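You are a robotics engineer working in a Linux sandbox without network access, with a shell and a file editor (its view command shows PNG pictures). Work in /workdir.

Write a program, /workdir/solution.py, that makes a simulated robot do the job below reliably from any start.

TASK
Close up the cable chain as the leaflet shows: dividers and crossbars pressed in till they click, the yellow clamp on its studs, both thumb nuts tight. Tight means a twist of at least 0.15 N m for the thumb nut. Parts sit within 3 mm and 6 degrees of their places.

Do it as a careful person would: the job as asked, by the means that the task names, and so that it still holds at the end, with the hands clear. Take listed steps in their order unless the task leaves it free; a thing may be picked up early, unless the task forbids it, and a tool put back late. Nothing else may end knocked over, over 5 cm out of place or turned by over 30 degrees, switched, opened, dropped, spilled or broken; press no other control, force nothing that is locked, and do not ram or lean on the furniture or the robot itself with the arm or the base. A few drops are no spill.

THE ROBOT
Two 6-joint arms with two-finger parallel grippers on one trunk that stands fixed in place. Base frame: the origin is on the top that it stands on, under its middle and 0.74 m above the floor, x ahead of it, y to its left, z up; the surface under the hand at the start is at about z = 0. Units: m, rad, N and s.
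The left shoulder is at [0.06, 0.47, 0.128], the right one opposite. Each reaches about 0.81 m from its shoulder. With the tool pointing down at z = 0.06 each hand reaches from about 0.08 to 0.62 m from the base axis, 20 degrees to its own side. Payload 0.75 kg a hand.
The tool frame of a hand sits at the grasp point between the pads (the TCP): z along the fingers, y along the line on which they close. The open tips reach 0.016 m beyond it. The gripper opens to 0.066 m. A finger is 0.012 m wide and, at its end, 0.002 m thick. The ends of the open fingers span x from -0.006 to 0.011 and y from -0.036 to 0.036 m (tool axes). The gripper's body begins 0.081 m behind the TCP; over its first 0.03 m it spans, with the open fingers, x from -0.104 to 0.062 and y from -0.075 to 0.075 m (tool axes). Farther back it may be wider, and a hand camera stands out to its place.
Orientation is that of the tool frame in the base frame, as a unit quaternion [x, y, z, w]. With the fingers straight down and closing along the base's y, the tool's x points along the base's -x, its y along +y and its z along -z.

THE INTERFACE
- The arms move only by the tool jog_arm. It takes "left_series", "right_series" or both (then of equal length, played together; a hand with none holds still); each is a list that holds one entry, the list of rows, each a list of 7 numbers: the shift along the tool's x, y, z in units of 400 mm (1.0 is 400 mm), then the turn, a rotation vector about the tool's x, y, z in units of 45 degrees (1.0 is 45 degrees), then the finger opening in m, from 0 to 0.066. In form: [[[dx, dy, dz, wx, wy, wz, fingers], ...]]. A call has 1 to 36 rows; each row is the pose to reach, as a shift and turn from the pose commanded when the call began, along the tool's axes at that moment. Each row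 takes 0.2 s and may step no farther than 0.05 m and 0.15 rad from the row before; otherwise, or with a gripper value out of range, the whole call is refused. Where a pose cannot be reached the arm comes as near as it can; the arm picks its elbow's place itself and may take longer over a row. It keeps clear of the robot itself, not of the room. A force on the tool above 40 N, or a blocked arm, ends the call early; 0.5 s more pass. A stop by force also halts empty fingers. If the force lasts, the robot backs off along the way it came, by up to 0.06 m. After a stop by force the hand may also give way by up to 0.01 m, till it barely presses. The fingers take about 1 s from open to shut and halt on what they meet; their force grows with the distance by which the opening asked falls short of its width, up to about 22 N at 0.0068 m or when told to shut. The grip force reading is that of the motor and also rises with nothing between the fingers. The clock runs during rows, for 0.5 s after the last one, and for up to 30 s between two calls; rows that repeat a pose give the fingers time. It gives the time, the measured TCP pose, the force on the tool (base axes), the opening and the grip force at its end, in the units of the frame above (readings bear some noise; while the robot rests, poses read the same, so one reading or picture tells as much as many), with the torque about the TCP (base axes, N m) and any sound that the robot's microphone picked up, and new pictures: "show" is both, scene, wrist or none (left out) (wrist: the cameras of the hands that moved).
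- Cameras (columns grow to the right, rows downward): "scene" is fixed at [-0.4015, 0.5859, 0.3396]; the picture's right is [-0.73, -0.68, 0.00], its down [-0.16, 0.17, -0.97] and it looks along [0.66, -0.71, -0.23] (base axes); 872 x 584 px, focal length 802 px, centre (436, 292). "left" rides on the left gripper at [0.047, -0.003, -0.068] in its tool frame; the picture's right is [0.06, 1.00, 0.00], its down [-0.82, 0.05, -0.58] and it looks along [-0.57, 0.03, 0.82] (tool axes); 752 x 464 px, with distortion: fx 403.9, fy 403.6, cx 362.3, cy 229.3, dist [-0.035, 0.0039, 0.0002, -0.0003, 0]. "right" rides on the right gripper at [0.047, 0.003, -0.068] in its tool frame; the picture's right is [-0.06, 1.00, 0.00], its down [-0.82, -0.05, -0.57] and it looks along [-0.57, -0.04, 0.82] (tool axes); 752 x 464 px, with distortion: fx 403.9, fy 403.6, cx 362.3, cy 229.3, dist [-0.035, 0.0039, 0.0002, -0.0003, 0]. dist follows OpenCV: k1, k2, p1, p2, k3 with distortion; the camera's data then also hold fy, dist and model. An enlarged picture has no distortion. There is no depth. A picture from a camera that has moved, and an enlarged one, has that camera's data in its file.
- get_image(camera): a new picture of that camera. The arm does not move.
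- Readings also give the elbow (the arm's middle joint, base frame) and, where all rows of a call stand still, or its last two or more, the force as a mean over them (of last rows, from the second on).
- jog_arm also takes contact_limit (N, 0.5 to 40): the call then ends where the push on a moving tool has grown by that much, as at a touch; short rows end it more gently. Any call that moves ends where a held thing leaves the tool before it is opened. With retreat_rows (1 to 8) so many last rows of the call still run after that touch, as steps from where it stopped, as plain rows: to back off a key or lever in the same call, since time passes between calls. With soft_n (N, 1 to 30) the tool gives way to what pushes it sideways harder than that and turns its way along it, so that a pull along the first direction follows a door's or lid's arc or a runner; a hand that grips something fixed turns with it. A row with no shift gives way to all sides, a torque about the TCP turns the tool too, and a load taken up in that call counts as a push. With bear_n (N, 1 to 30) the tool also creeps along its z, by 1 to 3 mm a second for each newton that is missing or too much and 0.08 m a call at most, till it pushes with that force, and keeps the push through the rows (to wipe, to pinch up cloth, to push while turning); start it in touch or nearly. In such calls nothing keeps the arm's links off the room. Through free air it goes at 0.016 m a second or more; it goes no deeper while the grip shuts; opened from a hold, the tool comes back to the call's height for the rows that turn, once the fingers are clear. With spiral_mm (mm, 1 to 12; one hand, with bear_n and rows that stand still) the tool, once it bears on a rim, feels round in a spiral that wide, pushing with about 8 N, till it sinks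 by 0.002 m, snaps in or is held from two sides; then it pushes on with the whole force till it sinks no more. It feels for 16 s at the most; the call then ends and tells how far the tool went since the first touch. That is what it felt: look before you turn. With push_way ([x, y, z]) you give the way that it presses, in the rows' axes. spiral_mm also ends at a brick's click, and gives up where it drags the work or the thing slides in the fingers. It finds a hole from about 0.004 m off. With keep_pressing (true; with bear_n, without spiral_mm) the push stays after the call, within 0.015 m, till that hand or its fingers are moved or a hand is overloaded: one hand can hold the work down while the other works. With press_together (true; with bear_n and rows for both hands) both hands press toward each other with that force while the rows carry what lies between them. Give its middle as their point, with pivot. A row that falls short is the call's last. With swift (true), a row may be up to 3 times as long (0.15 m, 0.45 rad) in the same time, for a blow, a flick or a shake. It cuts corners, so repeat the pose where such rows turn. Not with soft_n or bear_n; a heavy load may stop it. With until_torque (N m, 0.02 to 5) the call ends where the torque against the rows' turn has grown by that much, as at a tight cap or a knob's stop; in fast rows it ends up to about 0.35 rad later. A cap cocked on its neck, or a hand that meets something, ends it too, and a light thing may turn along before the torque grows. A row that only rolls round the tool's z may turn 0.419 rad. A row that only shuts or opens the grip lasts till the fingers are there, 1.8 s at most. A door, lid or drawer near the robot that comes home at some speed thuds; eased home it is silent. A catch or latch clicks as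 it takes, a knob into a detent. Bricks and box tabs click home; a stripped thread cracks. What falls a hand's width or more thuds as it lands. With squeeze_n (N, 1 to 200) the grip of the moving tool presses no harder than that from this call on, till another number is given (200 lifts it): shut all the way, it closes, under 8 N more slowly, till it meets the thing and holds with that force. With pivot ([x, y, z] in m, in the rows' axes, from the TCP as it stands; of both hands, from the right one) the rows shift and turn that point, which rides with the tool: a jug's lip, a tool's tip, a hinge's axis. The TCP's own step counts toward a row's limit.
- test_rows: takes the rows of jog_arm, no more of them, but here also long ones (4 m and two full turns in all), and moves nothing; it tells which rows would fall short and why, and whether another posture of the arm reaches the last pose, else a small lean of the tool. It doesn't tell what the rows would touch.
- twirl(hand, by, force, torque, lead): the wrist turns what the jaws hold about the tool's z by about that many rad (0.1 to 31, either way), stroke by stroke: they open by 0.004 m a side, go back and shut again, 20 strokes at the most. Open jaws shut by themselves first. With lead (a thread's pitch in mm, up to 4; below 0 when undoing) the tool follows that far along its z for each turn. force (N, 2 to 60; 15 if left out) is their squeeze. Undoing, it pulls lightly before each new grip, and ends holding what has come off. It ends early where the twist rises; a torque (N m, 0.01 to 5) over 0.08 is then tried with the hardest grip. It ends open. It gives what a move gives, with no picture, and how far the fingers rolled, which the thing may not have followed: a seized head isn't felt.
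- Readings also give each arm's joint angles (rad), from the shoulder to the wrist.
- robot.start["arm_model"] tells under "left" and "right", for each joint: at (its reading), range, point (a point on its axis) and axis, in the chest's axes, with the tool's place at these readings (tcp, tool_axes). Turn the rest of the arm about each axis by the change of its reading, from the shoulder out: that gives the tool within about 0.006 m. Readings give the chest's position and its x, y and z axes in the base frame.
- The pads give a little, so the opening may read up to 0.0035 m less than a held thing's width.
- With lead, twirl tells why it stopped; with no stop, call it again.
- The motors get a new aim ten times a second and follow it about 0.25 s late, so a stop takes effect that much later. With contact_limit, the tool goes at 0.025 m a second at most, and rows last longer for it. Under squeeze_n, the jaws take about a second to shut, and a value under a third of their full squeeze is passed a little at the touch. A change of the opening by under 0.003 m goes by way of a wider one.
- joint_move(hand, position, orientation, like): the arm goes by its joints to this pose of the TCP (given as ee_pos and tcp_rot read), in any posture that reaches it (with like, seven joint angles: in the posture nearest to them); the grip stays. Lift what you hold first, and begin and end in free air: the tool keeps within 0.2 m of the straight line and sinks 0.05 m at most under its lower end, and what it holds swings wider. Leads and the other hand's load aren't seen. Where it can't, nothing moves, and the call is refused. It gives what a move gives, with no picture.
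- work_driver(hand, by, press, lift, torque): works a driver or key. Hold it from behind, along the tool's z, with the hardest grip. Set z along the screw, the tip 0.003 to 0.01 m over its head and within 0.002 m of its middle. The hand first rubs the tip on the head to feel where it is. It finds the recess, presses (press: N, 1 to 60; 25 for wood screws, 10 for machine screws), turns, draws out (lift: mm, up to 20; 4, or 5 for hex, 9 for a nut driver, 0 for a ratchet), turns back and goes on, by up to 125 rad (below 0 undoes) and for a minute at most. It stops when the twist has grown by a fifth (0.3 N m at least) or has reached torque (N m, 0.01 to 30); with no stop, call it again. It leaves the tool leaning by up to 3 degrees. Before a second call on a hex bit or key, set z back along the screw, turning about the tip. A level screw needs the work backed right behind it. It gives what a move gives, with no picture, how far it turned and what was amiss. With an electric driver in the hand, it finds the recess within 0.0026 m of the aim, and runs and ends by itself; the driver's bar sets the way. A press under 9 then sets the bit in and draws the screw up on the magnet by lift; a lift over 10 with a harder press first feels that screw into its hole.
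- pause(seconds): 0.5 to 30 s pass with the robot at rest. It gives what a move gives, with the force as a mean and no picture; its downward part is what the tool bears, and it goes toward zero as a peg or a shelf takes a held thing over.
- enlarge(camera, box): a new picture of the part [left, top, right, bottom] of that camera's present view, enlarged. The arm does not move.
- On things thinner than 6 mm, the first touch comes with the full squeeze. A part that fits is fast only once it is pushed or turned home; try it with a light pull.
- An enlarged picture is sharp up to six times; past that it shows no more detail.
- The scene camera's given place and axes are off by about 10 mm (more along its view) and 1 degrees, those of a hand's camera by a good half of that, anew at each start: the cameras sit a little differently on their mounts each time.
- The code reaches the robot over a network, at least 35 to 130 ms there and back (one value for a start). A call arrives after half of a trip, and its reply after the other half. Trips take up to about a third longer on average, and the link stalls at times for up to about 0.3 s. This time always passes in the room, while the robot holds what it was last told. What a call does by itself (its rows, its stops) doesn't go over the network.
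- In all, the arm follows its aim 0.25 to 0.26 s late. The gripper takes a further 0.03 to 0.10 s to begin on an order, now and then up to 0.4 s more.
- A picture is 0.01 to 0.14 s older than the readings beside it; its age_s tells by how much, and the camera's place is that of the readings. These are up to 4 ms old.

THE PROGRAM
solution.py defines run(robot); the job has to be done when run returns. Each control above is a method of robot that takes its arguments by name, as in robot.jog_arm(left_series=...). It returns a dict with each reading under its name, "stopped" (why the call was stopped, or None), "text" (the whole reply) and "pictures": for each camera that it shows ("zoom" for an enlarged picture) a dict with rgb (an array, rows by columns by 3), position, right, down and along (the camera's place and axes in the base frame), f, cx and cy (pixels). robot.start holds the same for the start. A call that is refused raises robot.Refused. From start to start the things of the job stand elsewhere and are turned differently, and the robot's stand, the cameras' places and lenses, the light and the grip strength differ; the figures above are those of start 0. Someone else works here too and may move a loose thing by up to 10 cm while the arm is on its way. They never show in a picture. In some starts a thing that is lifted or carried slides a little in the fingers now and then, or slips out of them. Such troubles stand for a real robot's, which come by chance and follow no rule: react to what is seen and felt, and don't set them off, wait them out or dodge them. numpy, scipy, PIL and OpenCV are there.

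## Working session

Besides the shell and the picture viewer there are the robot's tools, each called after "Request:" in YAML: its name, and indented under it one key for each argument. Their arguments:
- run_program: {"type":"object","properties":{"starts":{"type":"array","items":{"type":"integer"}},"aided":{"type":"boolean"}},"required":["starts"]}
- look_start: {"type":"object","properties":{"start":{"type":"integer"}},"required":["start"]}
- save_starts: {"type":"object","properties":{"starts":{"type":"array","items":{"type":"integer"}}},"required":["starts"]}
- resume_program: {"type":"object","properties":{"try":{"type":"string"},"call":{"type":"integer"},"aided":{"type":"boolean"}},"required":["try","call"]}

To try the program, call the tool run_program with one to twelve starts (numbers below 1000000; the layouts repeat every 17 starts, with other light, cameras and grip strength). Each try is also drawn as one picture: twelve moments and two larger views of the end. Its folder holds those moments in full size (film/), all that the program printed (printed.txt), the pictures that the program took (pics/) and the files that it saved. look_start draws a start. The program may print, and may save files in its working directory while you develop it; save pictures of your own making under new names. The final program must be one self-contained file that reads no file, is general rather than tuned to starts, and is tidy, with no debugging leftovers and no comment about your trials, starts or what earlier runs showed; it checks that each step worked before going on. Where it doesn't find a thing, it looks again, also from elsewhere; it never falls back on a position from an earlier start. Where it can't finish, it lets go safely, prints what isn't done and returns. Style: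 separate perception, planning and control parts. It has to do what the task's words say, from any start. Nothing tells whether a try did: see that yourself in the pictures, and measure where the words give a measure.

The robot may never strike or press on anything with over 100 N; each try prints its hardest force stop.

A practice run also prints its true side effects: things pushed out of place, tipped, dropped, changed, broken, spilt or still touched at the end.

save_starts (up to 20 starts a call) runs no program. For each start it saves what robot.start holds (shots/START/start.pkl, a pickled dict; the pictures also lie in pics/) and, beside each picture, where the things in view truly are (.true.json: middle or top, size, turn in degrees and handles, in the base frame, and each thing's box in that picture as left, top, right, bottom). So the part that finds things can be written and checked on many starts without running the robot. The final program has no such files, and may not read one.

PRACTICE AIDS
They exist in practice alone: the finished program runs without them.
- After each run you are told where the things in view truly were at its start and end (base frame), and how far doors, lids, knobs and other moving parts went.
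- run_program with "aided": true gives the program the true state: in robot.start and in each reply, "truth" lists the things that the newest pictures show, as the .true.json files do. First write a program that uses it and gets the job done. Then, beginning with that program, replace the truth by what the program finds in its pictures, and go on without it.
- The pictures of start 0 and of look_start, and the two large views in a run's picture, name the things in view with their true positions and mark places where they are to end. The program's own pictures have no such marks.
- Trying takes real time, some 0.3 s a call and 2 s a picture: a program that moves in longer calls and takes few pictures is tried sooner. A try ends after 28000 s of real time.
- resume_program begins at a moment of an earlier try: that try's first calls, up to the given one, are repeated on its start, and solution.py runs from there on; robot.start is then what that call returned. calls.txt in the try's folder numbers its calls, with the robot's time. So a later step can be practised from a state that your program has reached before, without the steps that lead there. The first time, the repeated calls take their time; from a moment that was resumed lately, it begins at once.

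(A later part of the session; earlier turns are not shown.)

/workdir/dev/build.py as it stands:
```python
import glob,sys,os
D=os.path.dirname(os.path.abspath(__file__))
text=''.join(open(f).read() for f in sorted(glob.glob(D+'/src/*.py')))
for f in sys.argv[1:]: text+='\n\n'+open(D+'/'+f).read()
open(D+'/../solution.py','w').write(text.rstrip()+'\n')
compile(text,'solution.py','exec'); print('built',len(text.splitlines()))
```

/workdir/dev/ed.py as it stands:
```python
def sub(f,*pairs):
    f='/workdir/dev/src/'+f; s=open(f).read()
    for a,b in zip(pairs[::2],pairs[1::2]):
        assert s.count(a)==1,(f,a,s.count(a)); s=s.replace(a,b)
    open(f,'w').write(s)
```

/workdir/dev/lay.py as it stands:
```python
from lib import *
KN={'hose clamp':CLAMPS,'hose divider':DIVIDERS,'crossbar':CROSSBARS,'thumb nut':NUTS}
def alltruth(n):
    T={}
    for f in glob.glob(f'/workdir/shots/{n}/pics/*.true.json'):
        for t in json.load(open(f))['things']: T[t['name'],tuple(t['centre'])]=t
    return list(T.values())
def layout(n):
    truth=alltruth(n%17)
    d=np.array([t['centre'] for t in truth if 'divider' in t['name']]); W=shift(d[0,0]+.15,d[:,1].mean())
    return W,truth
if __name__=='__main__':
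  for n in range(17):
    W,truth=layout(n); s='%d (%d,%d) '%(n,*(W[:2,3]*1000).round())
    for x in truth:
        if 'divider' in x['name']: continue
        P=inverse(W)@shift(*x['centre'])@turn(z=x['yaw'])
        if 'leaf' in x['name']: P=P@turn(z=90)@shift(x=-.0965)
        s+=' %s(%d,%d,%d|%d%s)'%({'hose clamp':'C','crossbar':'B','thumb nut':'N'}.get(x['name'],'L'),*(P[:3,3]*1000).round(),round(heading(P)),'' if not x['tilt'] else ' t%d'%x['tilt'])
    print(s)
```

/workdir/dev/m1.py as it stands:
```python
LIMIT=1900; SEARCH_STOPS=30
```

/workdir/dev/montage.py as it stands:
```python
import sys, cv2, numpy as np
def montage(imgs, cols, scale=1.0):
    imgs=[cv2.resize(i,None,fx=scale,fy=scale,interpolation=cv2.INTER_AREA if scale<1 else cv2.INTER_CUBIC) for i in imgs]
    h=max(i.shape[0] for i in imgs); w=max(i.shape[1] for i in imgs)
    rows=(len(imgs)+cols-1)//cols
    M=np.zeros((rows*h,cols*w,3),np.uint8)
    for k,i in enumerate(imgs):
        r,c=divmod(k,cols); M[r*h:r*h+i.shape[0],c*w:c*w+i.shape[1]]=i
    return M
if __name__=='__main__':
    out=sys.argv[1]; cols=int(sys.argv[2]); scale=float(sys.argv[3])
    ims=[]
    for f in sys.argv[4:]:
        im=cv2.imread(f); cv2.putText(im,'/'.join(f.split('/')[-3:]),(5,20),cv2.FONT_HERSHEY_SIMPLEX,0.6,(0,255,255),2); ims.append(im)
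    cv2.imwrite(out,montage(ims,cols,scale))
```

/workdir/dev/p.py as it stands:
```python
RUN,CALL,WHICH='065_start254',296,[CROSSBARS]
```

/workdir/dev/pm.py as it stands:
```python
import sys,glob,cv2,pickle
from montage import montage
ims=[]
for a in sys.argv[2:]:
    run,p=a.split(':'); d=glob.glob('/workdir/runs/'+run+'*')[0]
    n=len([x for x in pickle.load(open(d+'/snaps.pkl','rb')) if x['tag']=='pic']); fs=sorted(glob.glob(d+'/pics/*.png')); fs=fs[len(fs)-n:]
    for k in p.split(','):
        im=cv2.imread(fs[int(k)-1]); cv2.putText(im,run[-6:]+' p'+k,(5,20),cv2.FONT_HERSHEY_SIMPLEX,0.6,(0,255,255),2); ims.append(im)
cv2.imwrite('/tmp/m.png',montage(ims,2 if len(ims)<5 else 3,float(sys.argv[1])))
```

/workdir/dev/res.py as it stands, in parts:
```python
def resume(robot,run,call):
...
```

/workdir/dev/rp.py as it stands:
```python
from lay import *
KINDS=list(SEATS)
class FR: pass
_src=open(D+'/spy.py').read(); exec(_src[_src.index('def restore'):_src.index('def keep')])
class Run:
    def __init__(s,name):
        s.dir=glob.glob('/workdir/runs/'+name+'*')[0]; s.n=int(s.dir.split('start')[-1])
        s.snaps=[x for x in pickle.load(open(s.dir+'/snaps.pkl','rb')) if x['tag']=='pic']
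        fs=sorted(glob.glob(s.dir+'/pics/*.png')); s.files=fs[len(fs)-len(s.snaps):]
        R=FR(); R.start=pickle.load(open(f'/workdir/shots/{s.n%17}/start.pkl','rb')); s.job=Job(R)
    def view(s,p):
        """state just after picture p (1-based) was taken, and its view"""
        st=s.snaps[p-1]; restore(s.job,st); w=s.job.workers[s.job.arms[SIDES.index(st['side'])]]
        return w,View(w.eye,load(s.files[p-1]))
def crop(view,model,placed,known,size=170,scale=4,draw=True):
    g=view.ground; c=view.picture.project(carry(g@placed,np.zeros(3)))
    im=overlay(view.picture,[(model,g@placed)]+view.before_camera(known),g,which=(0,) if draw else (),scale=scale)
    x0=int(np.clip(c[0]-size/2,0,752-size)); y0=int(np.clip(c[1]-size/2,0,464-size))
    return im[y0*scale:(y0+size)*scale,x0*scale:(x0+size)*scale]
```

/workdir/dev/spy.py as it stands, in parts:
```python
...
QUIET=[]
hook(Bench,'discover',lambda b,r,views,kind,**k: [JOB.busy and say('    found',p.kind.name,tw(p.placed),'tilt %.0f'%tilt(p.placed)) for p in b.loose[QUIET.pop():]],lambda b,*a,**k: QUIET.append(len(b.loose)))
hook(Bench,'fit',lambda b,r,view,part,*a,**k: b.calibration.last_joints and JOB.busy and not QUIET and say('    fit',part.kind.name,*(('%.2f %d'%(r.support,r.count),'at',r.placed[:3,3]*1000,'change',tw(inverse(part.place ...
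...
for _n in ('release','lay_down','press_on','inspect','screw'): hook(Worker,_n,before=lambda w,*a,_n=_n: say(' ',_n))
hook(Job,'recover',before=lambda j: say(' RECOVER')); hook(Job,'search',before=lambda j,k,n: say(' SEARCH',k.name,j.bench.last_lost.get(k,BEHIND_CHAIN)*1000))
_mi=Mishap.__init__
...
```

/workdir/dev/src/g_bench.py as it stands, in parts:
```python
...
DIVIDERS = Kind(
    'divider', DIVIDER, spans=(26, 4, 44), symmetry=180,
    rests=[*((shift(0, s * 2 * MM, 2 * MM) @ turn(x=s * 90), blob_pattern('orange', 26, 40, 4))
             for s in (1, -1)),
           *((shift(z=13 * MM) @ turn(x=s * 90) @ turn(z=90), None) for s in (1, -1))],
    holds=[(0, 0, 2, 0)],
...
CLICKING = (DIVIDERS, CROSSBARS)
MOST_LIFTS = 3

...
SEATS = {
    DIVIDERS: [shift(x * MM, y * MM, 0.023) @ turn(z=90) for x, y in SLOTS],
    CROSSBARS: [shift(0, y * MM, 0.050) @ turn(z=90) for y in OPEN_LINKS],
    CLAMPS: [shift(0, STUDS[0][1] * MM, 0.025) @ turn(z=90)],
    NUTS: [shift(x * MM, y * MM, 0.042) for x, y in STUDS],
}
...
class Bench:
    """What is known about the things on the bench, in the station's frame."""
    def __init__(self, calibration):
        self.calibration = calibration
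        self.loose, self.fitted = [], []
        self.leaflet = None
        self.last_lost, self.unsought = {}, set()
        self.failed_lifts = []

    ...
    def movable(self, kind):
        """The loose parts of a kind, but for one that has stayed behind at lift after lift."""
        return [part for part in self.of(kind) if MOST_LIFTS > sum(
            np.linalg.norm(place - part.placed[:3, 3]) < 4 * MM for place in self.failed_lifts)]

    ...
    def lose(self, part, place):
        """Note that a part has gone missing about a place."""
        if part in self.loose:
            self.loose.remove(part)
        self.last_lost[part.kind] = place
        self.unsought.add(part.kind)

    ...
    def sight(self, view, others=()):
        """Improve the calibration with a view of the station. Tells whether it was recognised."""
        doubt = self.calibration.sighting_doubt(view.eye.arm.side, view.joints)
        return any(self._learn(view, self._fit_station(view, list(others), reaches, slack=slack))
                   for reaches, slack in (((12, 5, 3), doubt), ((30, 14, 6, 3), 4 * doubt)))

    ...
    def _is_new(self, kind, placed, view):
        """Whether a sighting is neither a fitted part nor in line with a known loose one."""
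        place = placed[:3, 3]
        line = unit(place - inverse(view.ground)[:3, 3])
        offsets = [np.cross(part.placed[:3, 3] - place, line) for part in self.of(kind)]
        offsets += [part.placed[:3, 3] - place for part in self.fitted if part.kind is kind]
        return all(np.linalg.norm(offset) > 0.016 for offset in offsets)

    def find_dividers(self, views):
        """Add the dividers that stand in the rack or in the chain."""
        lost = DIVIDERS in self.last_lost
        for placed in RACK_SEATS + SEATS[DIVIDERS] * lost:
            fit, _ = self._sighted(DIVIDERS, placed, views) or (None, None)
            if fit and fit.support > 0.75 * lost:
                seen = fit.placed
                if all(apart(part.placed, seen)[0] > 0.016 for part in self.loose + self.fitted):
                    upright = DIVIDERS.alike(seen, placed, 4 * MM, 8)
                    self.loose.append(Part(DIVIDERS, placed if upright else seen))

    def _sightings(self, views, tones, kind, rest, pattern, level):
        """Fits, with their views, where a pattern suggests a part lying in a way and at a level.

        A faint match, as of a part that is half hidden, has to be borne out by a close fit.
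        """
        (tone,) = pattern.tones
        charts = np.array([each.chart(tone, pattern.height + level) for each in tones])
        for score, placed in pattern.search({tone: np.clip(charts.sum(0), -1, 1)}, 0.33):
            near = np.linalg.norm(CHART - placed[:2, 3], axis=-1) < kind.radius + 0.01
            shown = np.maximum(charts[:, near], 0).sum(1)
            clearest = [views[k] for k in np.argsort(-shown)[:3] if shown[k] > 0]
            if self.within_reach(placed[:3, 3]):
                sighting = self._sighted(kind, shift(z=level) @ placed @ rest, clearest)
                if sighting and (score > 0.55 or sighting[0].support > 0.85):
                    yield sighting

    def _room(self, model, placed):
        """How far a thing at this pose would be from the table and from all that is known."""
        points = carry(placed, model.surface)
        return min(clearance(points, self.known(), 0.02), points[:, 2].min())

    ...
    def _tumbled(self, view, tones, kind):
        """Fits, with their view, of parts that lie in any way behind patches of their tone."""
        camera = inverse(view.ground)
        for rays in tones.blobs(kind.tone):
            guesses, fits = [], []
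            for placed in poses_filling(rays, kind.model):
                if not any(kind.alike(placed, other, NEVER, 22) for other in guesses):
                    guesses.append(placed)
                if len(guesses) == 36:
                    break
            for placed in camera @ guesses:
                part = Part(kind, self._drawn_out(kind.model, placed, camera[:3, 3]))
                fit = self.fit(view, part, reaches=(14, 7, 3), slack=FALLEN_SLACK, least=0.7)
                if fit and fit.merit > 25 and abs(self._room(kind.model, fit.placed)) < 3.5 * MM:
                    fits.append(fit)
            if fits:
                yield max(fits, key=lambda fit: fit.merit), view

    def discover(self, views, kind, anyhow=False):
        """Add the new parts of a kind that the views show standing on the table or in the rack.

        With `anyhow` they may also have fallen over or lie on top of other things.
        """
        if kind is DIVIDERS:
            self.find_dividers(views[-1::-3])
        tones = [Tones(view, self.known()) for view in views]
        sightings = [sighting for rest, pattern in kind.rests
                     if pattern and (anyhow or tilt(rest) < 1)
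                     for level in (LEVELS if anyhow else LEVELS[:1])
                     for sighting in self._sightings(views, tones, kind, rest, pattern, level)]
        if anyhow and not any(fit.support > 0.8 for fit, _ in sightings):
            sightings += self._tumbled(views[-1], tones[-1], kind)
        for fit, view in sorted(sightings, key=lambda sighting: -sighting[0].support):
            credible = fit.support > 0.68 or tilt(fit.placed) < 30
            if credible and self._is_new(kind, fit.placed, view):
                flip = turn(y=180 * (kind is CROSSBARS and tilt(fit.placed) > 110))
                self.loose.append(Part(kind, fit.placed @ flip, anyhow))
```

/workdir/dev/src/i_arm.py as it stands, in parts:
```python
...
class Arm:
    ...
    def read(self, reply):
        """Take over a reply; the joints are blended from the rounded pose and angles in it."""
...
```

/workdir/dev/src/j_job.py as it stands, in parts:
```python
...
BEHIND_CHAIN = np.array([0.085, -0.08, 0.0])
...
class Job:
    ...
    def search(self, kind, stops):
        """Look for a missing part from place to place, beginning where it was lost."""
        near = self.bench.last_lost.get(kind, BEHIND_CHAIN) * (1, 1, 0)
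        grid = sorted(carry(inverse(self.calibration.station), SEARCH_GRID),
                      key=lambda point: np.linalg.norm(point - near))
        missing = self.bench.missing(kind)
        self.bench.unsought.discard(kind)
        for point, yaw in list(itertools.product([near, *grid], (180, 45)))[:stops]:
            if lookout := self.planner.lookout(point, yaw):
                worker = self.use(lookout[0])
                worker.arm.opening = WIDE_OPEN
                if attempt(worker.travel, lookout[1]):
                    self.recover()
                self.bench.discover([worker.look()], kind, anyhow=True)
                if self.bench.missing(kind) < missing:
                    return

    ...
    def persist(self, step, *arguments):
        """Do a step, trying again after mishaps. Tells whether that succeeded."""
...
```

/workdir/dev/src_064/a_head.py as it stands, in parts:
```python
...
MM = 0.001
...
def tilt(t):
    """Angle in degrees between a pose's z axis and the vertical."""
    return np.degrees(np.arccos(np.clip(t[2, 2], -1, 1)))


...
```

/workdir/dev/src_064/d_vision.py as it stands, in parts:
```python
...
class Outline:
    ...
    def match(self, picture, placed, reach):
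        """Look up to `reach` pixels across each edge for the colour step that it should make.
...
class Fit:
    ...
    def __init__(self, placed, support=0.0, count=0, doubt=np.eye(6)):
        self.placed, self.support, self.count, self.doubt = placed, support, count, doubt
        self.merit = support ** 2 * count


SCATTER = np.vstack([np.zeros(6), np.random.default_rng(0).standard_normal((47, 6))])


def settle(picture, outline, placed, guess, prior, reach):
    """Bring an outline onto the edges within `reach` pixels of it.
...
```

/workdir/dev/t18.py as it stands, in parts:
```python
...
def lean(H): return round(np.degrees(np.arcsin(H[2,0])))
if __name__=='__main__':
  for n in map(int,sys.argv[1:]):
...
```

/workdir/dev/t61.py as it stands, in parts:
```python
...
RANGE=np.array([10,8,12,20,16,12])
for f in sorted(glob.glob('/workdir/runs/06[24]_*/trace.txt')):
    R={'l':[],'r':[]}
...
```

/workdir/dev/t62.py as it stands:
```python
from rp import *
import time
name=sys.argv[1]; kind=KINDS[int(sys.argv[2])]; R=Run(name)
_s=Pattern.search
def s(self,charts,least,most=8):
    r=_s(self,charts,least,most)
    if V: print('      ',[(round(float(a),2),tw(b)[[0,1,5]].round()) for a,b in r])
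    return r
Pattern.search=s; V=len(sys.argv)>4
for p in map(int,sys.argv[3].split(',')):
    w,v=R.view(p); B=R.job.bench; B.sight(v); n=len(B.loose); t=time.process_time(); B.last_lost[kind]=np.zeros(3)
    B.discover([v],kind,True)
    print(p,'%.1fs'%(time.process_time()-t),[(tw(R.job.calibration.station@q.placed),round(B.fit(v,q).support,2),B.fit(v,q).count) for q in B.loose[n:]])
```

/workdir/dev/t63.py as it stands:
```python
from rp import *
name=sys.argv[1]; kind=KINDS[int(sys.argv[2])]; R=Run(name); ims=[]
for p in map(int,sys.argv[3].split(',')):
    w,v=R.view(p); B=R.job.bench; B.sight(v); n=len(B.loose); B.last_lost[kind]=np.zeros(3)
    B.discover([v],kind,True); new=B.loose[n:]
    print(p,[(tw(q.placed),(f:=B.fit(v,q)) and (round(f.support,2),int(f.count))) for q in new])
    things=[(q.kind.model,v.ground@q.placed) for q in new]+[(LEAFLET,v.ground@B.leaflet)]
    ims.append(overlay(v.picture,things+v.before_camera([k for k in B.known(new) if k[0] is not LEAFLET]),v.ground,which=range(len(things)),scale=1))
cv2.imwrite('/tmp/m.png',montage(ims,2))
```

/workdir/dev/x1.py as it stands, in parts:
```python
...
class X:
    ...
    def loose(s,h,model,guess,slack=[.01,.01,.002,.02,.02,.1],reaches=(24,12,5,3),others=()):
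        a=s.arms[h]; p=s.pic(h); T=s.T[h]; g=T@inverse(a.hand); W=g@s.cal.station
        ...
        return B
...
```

View /tmp/m.png

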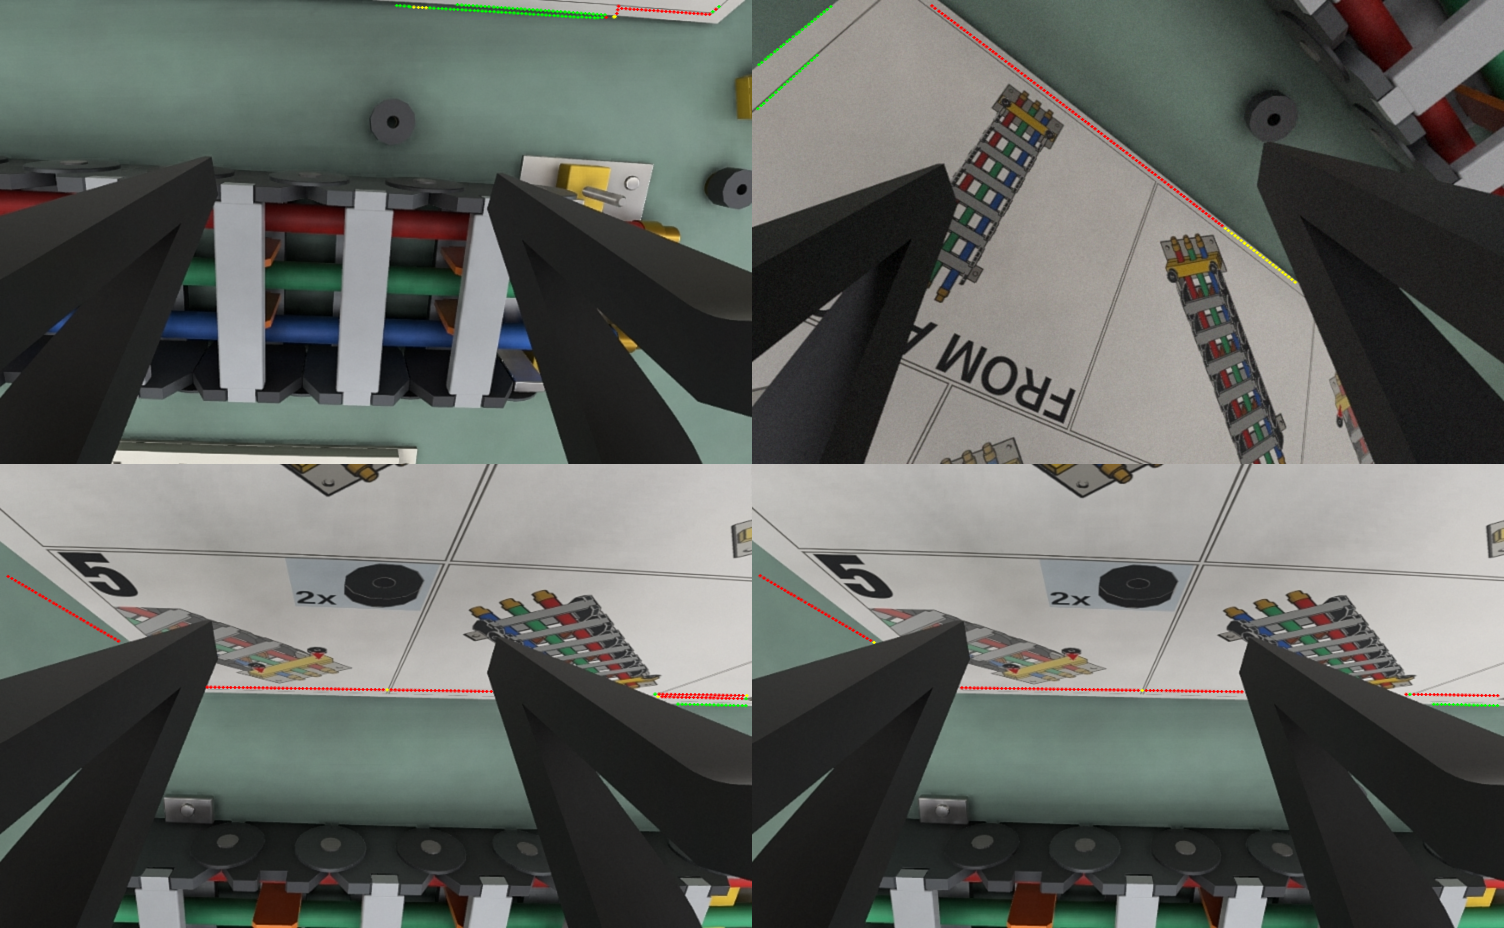

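```bash
cd /workdir/dev; cat > t64.py <<'E'
from rp import *
import re,time
# every discovery made in stored search pictures, marked true if the run went on to confirm it from near by
def spread(f): return 1000*np.sqrt(np.linalg.eigvalsh(f.doubt[:3,:3]).max())
FITS={}
_fit=Bench.fit
def fit(b,view,part,*a,**k):
    r=_fit(b,view,part,*a,**k)
    if r: FITS[tuple(np.round(r.placed[:3,3],6))]=r
    return r
Bench.fit=fit
def trial(R,p,kind):
    w,v=R.view(p); B=R.job.bench; B.sight(v); n=len(B.loose); B.last_lost[kind]=np.zeros(3); FITS.clear()
    B.discover([v],kind,True)
    return [(q,FITS.get(tuple(np.round(q.placed[:3,3],6)))) for q in B.loose[n:]]
def show(tag,q,f): print(tag,q.kind.name,(q.placed[:3,3]*1000).round(),'tilt %.0f'%tilt(q.placed),f and 'sup %.2f n %d spread %.1f'%(f.support,f.count,spread(f)),flush=True)
if __name__=='__main__':
  for d in sorted(glob.glob('/workdir/runs/0[56]*')):
    name=d.split('/')[-1]
    if not os.path.exists(d+'/snaps.pkl') or name<sys.argv[1] or name>sys.argv[2]: continue
    L=open(d+'/trace.txt').read().split('\n'); R=None; done=set()
    for i,l in enumerate(L):
        m=re.match(r'\[\d+ \d+s p(\d+)\]\s+found (\D+?) \[',l)
        if m and (m[1],m[2]) not in done:
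            done.add((m[1],m[2])); R=R or Run(name); kind=[k for k in KINDS if k.name==m[2]][0]
            nxt=next((x for x in L[i:] if ' fit '+kind.name in x),'')
            nxt=nxt.split(kind.name)[-1].split()[0] if nxt else '-'
            try:
                r=trial(R,int(m[1]),kind)
                for q,f in r: show('%s p%s next %s'%(name,m[1],nxt),q,f)
                if not r: print(name,'p'+m[1],'next',nxt,kind.name,'NOT FOUND')
            except Exception as e: print(name,m[1],repr(e))
E
grep -q "import os" lib.py || sed -i '1i import os' t64.py; (timeout 570 python3 t64.py 050 059 > /tmp/a.txt 2>&1 & timeout 570 python3 t64.py 060 069 > /tmp/b.txt 2>&1; wait); cat /tmp/a.txt /tmp/b.txt | tr -s ' ' | sed 's/_start/ /; s/\[ /[/' | cut -c1-110
```

```text
055 217 p2 next 0.93 crossbar [-178. 255. 16.] tilt 90 sup 0.92 n 170 spread 1.4
057 218 p5 next 0.72 crossbar [-94. -186. 15.] tilt 7 sup 0.66 n 29 spread 8.1
057 218 p14 next 0.78 crossbar NOT FOUND
057 218 p26 next NONE crossbar NOT FOUND
057 218 p79 next 0.80 clamp NOT FOUND
062 234 p65 next 0.98 crossbar [-233. 171. 5.] tilt 2 sup 0.77 n 119 spread 1.3
062 234 p65 next 0.98 crossbar [-229. 208. 52.] tilt 106 sup 0.76 n 46 spread 6.8
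062 237 p38 next 0.94 crossbar [107. 238. 4.] tilt 0 sup 0.97 n 150 spread 0.5
062 237 p57 next 0.96 crossbar [-232. 235. 4.] tilt 3 sup 0.99 n 128 spread 0.8
062 237 p71 next 1.00 clamp [144. -397. 9.] tilt 0 sup 1.00 n 314 spread 0.3
062 239 p39 next 0.78 crossbar [-57. 332. 12.] tilt 2 sup 1.00 n 119 spread 0.8
062 239 p46 next 0.63 crossbar [-164. 6. 13.] tilt 3 sup 0.77 n 190 spread 1.1
063 218 p4 next 0.70 crossbar NOT FOUND
063 218 p13 next 0.99 crossbar NOT FOUND
063 218 p23 next 0.77 crossbar NOT FOUND
063 218 p35 next 0.84 crossbar NOT FOUND
063 218 p57 next 0.76 crossbar NOT FOUND
063 218 p77 next 0.87 clamp [-148. 91. 34.] tilt 5 sup 0.89 n 332 spread 0.1
063 218 p80 next 0.86 clamp NOT FOUND
064 228 p43 next 0.84 crossbar [-189. 40. 24.] tilt 6 sup 0.63 n 73 spread 5.8
064 229 p44 next 0.87 crossbar [125. 422. 7.] tilt 4 sup 0.94 n 223 spread 6.8
064 232 p60 next 0.89 crossbar [143. 350. 16.] tilt 14 sup 0.72 n 143 spread 1.9
064 236 p69 next 0.84 crossbar [219. 367. 7.] tilt 4 sup 0.65 n 29 spread 2.2
065 243 p57 next 0.83 crossbar [-143. 35. 15.] tilt 3 sup 0.88 n 179 spread 0.4
065 243 p79 next 1.00 thumb nut [-233. -192. 9.] tilt 0 sup 0.99 n 86 spread 1.1
065 245 p71 next 0.75 clamp [-136. -221. 8.] tilt 2 sup 0.88 n 187 spread 0.9
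065 245 p88 next 1.00 thumb nut [-128. -176. 8.] tilt 1 sup 1.00 n 134 spread 0.4
065 246 p42 next 0.92 divider [-150. 110. 26.] tilt 0 None
065 248 p40 next 0.84 crossbar [-122. 403. 24.] tilt 11 sup 0.98 n 209 spread 1.3
065 248 p72 next 0.98 crossbar NOT FOUND
065 249 p43 next 0.96 divider [-150. 22. 26.] tilt 0 None
065 250 p41 next 0.85 crossbar [-5. 341. 12.] tilt 2 sup 0.99 n 132 spread 0.4
065 250 p44 next 0.84 crossbar [-5. 343. 11.] tilt 2 sup 1.00 n 211 spread 0.4
065 250 p55 next 0.76 crossbar [171. 300. 3.] tilt 4 sup 1.00 n 212 spread 0.5
065 252 p39 next 0.98 crossbar [-187. 245. 4.] tilt 4 sup 1.00 n 197 spread 0.4
066 254 p6 next 0.99 crossbar [-151. 225. 1.] tilt 1 sup 0.87 n 165 spread 1.8
066 254 p6 next 0.99 crossbar [-233. 240. 3.] tilt 1 sup 0.83 n 168 spread 2.2
066 254 p9 next 0.56 crossbar [-108. 189. 8.] tilt 27 sup 0.83 n 193 spread 1.4
067 254 p9 next NONE crossbar [148. -154. 25.] tilt 80 sup 0.71 n 141 spread 6.3
067 254 p12 next 0.55 crossbar [175. -274. 57.] tilt 93 sup 1.00 n 72 spread 7.0
067 254 p43 next NONE crossbar [146. -170. 12.] tilt 21 sup 1.00 n 29 spread 7.0
067 254 p61 next NONE crossbar [157. -125. 53.] tilt 109 sup 1.00 n 28 spread 7.0
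067 254 p74 next NONE crossbar NOT FOUND
067 254 p92 next NONE crossbar [156. -126. 53.] tilt 109 sup 0.96 n 28 spread 7.0
067 254 p104 next 0.64 crossbar [165. -121. 52.] tilt 103 sup 0.84 n 41 spread 7.0
```

```bash
cd /workdir/dev; cat > _e.py <<'E'
from ed import sub
sub('d_vision.py','''        self.merit = support ** 2 * count
''','''        self.merit = support ** 2 * count

    @property
    def pinned(self):
        """Whether the edges found fix the position in all directions, as parallel ones do not."""
        return np.linalg.eigvalsh(self.doubt[:3, :3]).max() < (4 * MM) ** 2
''')
sub('g_bench.py','''                if fit and fit.merit > 25 and abs(self._room(kind.model, fit.placed)) < 3.5 * MM:
''','''                if (fit and fit.merit > 25 and fit.pinned
                        and abs(self._room(kind.model, fit.placed)) < 3.5 * MM):
''','''            credible = fit.support > 0.68 or tilt(fit.placed) < 30
''','''            credible = fit.support > 0.68 and fit.pinned or tilt(fit.placed) < 30
''','''                if sighting and (score > 0.55 or sighting[0].support > 0.85):
''','''                if sighting and (score > 0.55 or sighting[0].support > 0.85 and sighting[0].pinned):
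''')
E
python3 _e.py; cat > t65.py <<'E'
from t64 import *
R=Run(sys.argv[1]); t=time.time()
for p in range(int(sys.argv[2]),min(int(sys.argv[3]),len(R.snaps))+1,int(sys.argv[4])):
    for kind in KINDS:
        for q,f in trial(R,p,kind): show('%s p%d'%(sys.argv[1],p),q,f)
print('done %.0fs'%(time.time()-t))
E
(timeout 570 python3 t65.py 067_start254 9 60 1 > /tmp/a.txt 2>&1 & timeout 570 python3 t65.py 067_start254 61 108 1 > /tmp/b.txt 2>&1; wait); cat /tmp/a.txt /tmp/b.txt | tr -s ' ' | sed 's/_start/ /; s/\[ /[/' | cut -c1-110
```

```text
done 224s
done 239s
```

```bash
cd /workdir/dev; (timeout 570 python3 t65.py 065_start254 59 82 1 > /tmp/a.txt 2>&1;  for r in 243 246 251; do timeout 200 python3 t65.py 065_start$r 13 90 4; done >> /tmp/a.txt 2>&1 ) & (for r in 244 247 249 253 252; do timeout 200 python3 t65.py 065_start$r 14 90 4; done > /tmp/b.txt 2>&1); wait; cat /tmp/a.txt /tmp/b.txt | tr -s ' ' | sed 's/_start/ /; s/\[ /[/' | cut -c1-110
```

```text
Still running in the background as job /tmp/bash_jobs.1000/90f40c9211ec (pid 14025).
```

```bash
cat /tmp/bash_jobs.1000/90f40c9211ec/stdout | head -90
```

```text
065 254 p62 crossbar [-236. 293. -2.] tilt 11 sup 0.90 n 64 spread 4.0
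065 254 p77 crossbar [-239. 297. 2.] tilt 1 sup 0.92 n 80 spread 3.5
065 254 p79 crossbar [-238. 297. 3.] tilt 2 sup 0.93 n 103 spread 2.9
done 201s
065 243 p57 crossbar [-143. 35. 15.] tilt 3 sup 0.88 n 179 spread 0.4
065 243 p89 thumb nut [58. -213. 62.] tilt 0 sup 0.87 n 162 spread 0.1
done 153s
065 246 p13 divider [-150. 110. 26.] tilt 0 None
065 246 p17 divider [-150. 110. 26.] tilt 0 None
065 246 p21 divider [-150. 110. 26.] tilt 0 None
065 246 p73 clamp [-130. -200. 9.] tilt 0 sup 0.57 n 61 spread 6.0
done 166s
done 191s
065 244 p70 clamp [-126. -201. 8.] tilt 0 sup 0.64 n 63 spread 5.9
065 244 p82 thumb nut [59. -215. 60.] tilt 0 sup 0.84 n 127 spread 0.2
done 167s
065 247 p70 clamp [-112. -227. 9.] tilt 0 sup 0.59 n 87 spread 6.5
065 247 p70 clamp [-5. -215. 62.] tilt 0 sup 0.53 n 285 spread 0.2
065 247 p82 thumb nut [58. -215. 61.] tilt 0 sup 0.88 n 171 spread 0.1
done 130s
065 249 p14 divider [-150. 22. 26.] tilt 0 None
065 249 p18 divider [-150. 22. 26.] tilt 0 None
065 249 p22 divider [-150. 22. 26.] tilt 0 None
065 249 p26 divider [-150. 22. 26.] tilt 0 None
065 249 p34 crossbar [16. -100. 59.] tilt 85 sup 0.96 n 52 spread 1.7
065 249 p62 crossbar [28. 3. 41.] tilt 81 sup 0.70 n 108 spread 2.2
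065 249 p86 thumb nut [-57. -215. 60.] tilt 0 sup 0.94 n 162 spread 0.2
done 124s
065 253 p70 clamp [-145. -228. 9.] tilt 2 sup 0.61 n 77 spread 4.4
done 156s
065 252 p42 crossbar [-82. 41. 4.] tilt 0 sup 0.51 n 55 spread 10.0
065 252 p50 crossbar [-80. 94. 4.] tilt 0 sup 0.71 n 53 spread 10.0
065 252 p82 thumb nut [-56. -214. 63.] tilt 0 sup 0.86 n 149 spread 0.2
done 178s
```

```bash
cd /workdir/dev; sed -i 's/\.max() < (4 \* MM) \*\* 2/.max() < (5.5 * MM) ** 2/' src/d_vision.py; cat > t66.py <<'E'
from t64 import *
R=Run(sys.argv[1])
for p in map(int,sys.argv[3].split(',')):
    for q,f in trial(R,p,KINDS[int(sys.argv[2])]): show('%s p%d'%(sys.argv[1],p),q,f)
E
python3 t66.py 065_start254 1 58,59,60,61,62,71,72,73,74,75,76,77 & python3 t66.py 067_start254 1 9,12,43,61,74,92,104; wait; python3 t63.py 065_start249 1 34,62
```

```text
065_start254 p59 crossbar [-239.  295.    3.] tilt 2 sup 0.99 n 54 spread 4.8
065_start254 p60 crossbar [-237.  296.    3.] tilt 2 sup 1.00 n 48 spread 5.0
065_start254 p62 crossbar [-239.  294.   12.] tilt 3 sup 0.93 n 33 spread 5.5
065_start254 p71 crossbar [-237.  296.    3.] tilt 2 sup 1.00 n 56 spread 4.6
065_start254 p72 crossbar [-238.  296.    2.] tilt 2 sup 0.98 n 49 spread 5.1
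065_start254 p74 crossbar [-237.  290.   13.] tilt 11 sup 0.87 n 55 spread 5.0
065_start254 p75 crossbar [-238.  298.    3.] tilt 2 sup 0.98 n 51 spread 5.2
065_start254 p76 crossbar [-238.  297.    2.] tilt 2 sup 1.00 n 54 spread 4.9
065_start254 p77 crossbar [-239.  297.    2.] tilt 1 sup 0.92 n 80 spread 3.5
34 [(array([  15.82, -100.29,   58.54,   77.05,  -55.87,  -82.82]), (np.float64(0.91), 56))]
62 [(array([ 28.22,   2.92,  41.29, -98.6 , -25.35, 111.67]), (np.float64(0.57), 112))]
```

View /tmp/m.png

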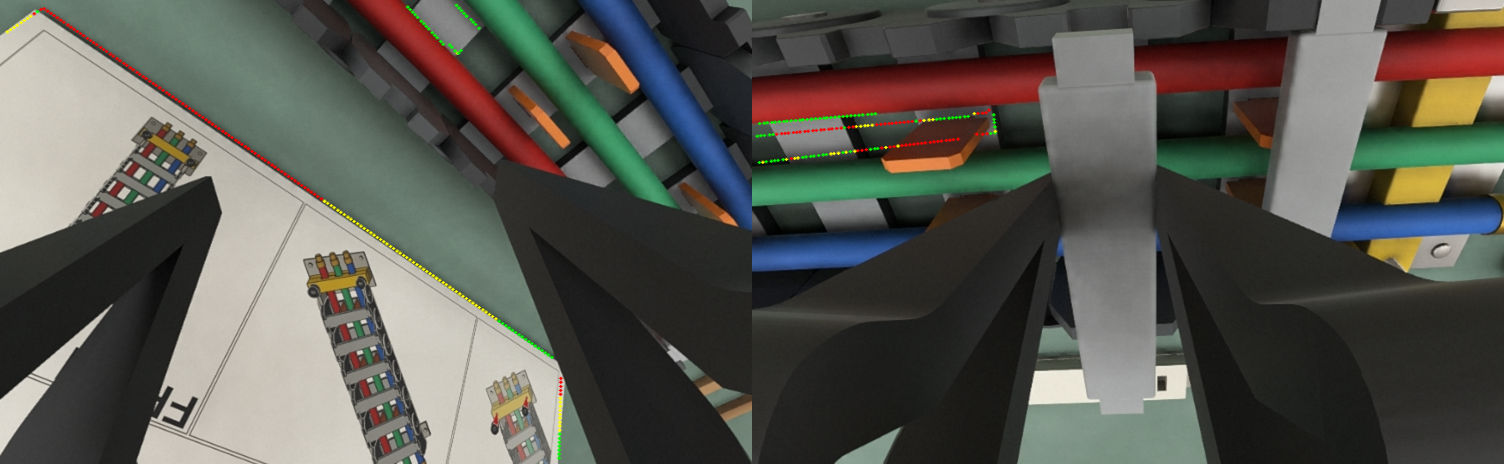

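```bash
cd /workdir/dev; sed -i 's/\.max() < (5.5 \* MM) \*\* 2/.max() < (6 * MM) ** 2/' src/d_vision.py; grep -n "last_lost" src/*.py *.py | cut -c1-150; cat > _e.py <<'E'
from ed import sub
sub('g_bench.py','''        self.last_lost, self.unsought = {}, set()
''','''        self.losses, self.unsought = {kind: [] for kind in SEATS}, set()
''','''        self.last_lost[part.kind] = place
''','''        self.losses[part.kind].append(place)
''','''        """Whether a sighting is neither a fitted part nor in line with a known loose one."""
        place = placed[:3, 3]
''','''        """Whether a sighting is neither a fitted part, nor in line with a known loose one, nor
        at a place where nothing was found time after time."""
        place = placed[:3, 3]
        if sum(np.linalg.norm(lost - place) < 0.016 for lost in self.losses[kind]) >= MOST_LETDOWNS:
            return False
''','''        lost = DIVIDERS in self.last_lost
''','''        lost = bool(self.losses[DIVIDERS])
''','''MOST_LIFTS = 3''','''MOST_LETDOWNS = 3''','''if MOST_LIFTS > sum(''','''if MOST_LETDOWNS > sum(''')
sub('j_job.py','''        near = self.bench.last_lost.get(kind, BEHIND_CHAIN) * (1, 1, 0)
''','''        near = [BEHIND_CHAIN, *self.bench.losses[kind]][-1] * (1, 1, 0)
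''')
E
python3 _e.py
sed -i 's/j.bench.last_lost.get(k,BEHIND_CHAIN)\*1000/[BEHIND_CHAIN,*j.bench.losses[k]][-1]*1000/' spy.py
sed -i 's/B.last_lost\[kind\]=np.zeros(3)/B.losses[kind]=[np.zeros(3)]/' t62.py t63.py t64.py
cat > x3.py <<'E'
def go(robot):
    job=resume(robot,RUN,CALL)
    for kind in WHICH:
        if LOST: job.bench.losses[kind].append(np.array(LOST)*MM)
        for seat in job.open_seats[kind]: print(kind.name,job.persist(job.fit_part,kind,seat))
E
echo "RUN,CALL,WHICH,LOST='065_start254',414,[CROSSBARS],(-233,240,3); SEARCH_STOPS=16" > p.py; python3 build.py spy.py res.py x3.py p.py; grep -n last_lost *.py | cut -c1-100
```

```text
src/g_bench.py:125:        self.last_lost, self.unsought = {}, set()
src/g_bench.py:151:        self.last_lost[part.kind] = place
src/g_bench.py:244:        lost = DIVIDERS in self.last_lost
src/j_job.py:87:        near = self.bench.last_lost.get(kind, BEHIND_CHAIN) * (1, 1, 0)
spy.py:75:hook(Job,'recover',before=lambda j: say(' RECOVER')); hook(Job,'search',before=lambda j,k,n: say(' SEARCH',k.name,j.bench.last_lost.get(k,BE
t48.py:11:            before=list(B.loose); B.last_lost[kind]=np.zeros(3); B.discover([v],kind,anyhow=True); n+=1
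t62.py:11:    w,v=R.view(p); B=R.job.bench; B.sight(v); n=len(B.loose); t=time.process_time(); B.last_lost[kind]=np.zeros(3)
t63.py:4:    w,v=R.view(p); B=R.job.bench; B.sight(v); n=len(B.loose); B.last_lost[kind]=np.zeros(3)
t64.py:14:    w,v=R.view(p); B=R.job.bench; B.sight(v); n=len(B.loose); B.last_lost[kind]=np.zeros(3); FITS.clear()
built 2605
_e.py:2:sub('g_bench.py','''        self.last_lost, self.unsought = {}, set()
_e.py:4:''','''        self.last_lost[part.kind] = place
_e.py:13:''','''        lost = DIVIDERS in self.last_lost
_e.py:16:sub('j_job.py','''        near = self.bench.last_lost.get(kind, BEHIND_CHAIN) * (1, 1, 0)
t48.py:11:            before=list(B.loose); B.last_lost[kind]=np.zeros(3); B.discover([v],kind,anyho
```

Request:
resume_program:
  try: "065_start254"
  call: 414

```text
start 254: the program ran to its end; ended at 576 s after 37 calls; force stops 0; side effects: none; picture: runs/068_start254/film.png
truly, at the start (base frame, m): hose clamp middle [0.446, -0.299, 0.009], turned -160.0 degrees; hose divider middle [0.155, 0.185, 0.026], turned 0.0 degrees; hose divider middle [0.155, 0.141, 0.026], turned 0.0 degrees; hose divider middle [0.155, 0.097, 0.026], turned 0.0 degrees; hose divider middle [0.155, 0.053, 0.026], turned 0.0 degrees; hose divider middle [0.155, 0.009, 0.026], turned 0.0 degrees; hose divider middle [0.155, -0.035, 0.026], turned 0.0 degrees; crossbar middle [0.072, 0.318, 0.004], turned 24.0 degrees; crossbar middle [0.198, 0.408, 0.012], turned 0.0 degrees; crossbar middle [0.242, 0.403, 0.012], turned 1.0 degrees; crossbar middle [0.302, 0.408, 0.012], turned -1.0 degrees; crossbar middle [0.423, 0.367, 0.004], turned -13.0 degrees; thumb nut middle [0.37, -0.235, 0.008], turned 99.0 degrees;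 thumb nut middle [0.394, -0.027, 0.008], turned -125.0 degrees; cable chain leaflet middle [0.55, 0.009, 0.133], turned -89.0 degrees
truly, at the end (base frame, m): hose clamp middle [0.446, -0.299, 0.009], turned -160.0 degrees; hose divider middle [0.322, 0.165, 0.023], turned -90.0 degrees; hose divider middle [0.288, -0.075, 0.023], turned -90.0 degrees; hose divider middle [0.322, 0.045, 0.023], turned -90.0 degrees; hose divider middle [0.322, -0.075, 0.023], turned -90.0 degrees; crossbar middle [0.305, 0.165, 0.05], turned 90.0 degrees; crossbar middle [0.305, 0.105, 0.05], turned -90.0 degrees; crossbar middle [0.305, 0.045, 0.05], turned 90.0 degrees; crossbar middle [0.305, -0.015, 0.05], turned -90.0 degrees; crossbar middle [0.305, -0.075, 0.05], turned 90.0 degrees; thumb nut middle [0.37, -0.235, 0.008], turned 99.0 degrees; thumb nut middle [0.394, -0.027, 0.008], turned -125.0 degrees; cable chain leaflet middle [0.55, 0.009, 0.133], turned -89.0 degrees
crossbar True
calls 37 pics 7 cpu 14
```

```bash
cd /workdir/dev; grep -v "sight\|aim" /workdir/runs/068_start254/trace.txt | tr -s ' ' | cut -c1-150; python3 pm.py 0.55 068_start254:2,3,4,5
```

```text
[2 522s p0] ===== crossbar [ 0. 90. 50.]
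[2 522s p0] SEARCH crossbar [-233. 240. 3.]
[4 530s p0] move l off [-0.3 -0.8 -0.6] bias [ 1. -1. 0. 0. 1. -0.]
[5 530s p1] found crossbar [-237.8 295.3 9.6 2.4 1.6 24.4] tilt 3
[6 530s p1] approach left cost 4.1 margin 6 final True part [-237.8 295.3 9.6] hold [ 0. -40. -3.] yaw -66>0 lean 0
[7 539s p1] move l off [0.1 0.4 0.9] bias [ 1. 0. 1. 0. -0. -0.]
[8 539s p2] fit crossbar 0.99 128 at [-237.3 295.9 1.4] change [ 0.9 0. -8.2 -3.3 0.7 -0.7]
[9 539s p2] self-collision [-219.9 257.3 14.9]
[10 539s p2] approach left cost 5.4 margin 6 final True part [-237.3 295.9 1.4] hold [ 0. -40. -3.] yaw -67>0 lean 10
[11 546s p2] move l off [-0.2 -0.1 0.2] bias [-0. 1. 0. 1. 0. -0.]
[12 546s p3] fit crossbar 0.99 127 at [-237.6 296.2 0.7] change [-0.1 0.4 -0.7 -1.3 -1.9 0.1]
[13 548s p3] move l off [-0.1 -0.4 0.3] bias [-0. 0. 1. 1. -1. -0.]
[14 548s p4] fit crossbar 0.94 181 at [-237.8 296.2 2.6] change [-0.2 -0. 1.9 1.4 1.4 -0.1]
[15 549s p4] move l off [0.3 0. 0.8] bias [ 0. 2. 1. 1. -1. -0.]
[17 551s p4] way out [ 30.2 -68.7 0. ]
[18 553s p4] move l off [-0.2 0.1 -1.9] bias [ 1. 1. -0. 1. 2. 1.]
[19 555s p4] move l off [-0. 0.4 -1.4] bias [ 1. -1. -0. 1. 2. 1.]
[19 555s p4] picked gap 20.8 [-0.6 0. 1.2 0. -0. 0. ]
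[20 559s p4] move l off [-0.2 0.4 0.5] bias [ 0. 0. -0. 2. 2. 1.]
[21 559s p5] fit crossbar 0.46 128 at [ 0.7 89.9 84.6] change [-0.2 0. 0.8 -0.5 -0. 0.2]
[22 560s p5] move l off [-0.2 0.5 -0.5] bias [ 0. 1. -2. 2. 4. 1.]
[23 560s p6] fit crossbar 0.65 146 at [-0.7 90.8 62. ] change [ 0. 0.4 -0. 0.2 -0.1 -0. ]
[26 564s p6] sink 6.5 0N load [-0.1 0.1 4.9 0.2 0.7 0.3] F [-4.8 2.4 -0.2]
[27 565s p6] sink 3.0 3N load [-0.5 0.1 1.6 0.5 1. 0.3] F [ 0.9 -1.6 4.8]
[27 565s p6] release
[30 568s p6] move l off [-0.4 0.1 -0.9] bias [ 0. -1. -2. 2. 2. 1.]
[30 568s p6] inspect
[31 569s p6] move l off [-0.4 1.2 -1.8] bias [ 0. -2. -2. 2. 2. 2.]
[32 569s p7] fit crossbar 1.00 197 at [-0.7 90.1 51.4] change [-0.1 0.2 -0.2 -1.8 0.8 -0.1]
[32 569s p7] press_on
[33 572s p7] move l off [ 0.3 -1.4 1.2] bias [ 0. -2. -0. 1. 1. 1.]
[35 574s p7] sink 9.2 0N tips [-0.9 89.7 56.6] F [-2.6 3.9 1.4]
[36 575s p7] ! heard: snap
[36 575s p7] sink 1.0 6N tips [-1. 90. 54.1] F [-0.6 1.6 6.4]
[37 576s p7] move l off [-0.3 0.7 -0.1] bias [ 0. -1. -2. 1. 3. 1.]
```

View /tmp/m.png

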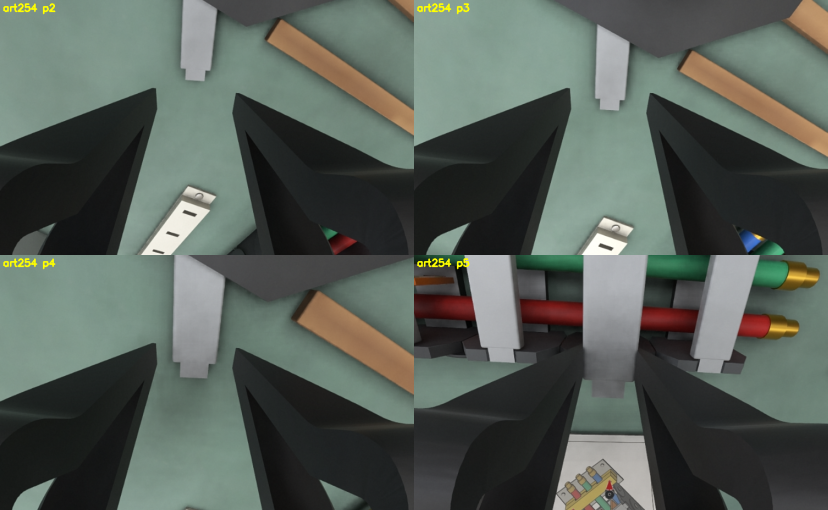

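```bash
cd /workdir/dev; python3 build.py spy.py m1.py; awk 'length>100' src/*.py | head
```

```text
built 2583
```

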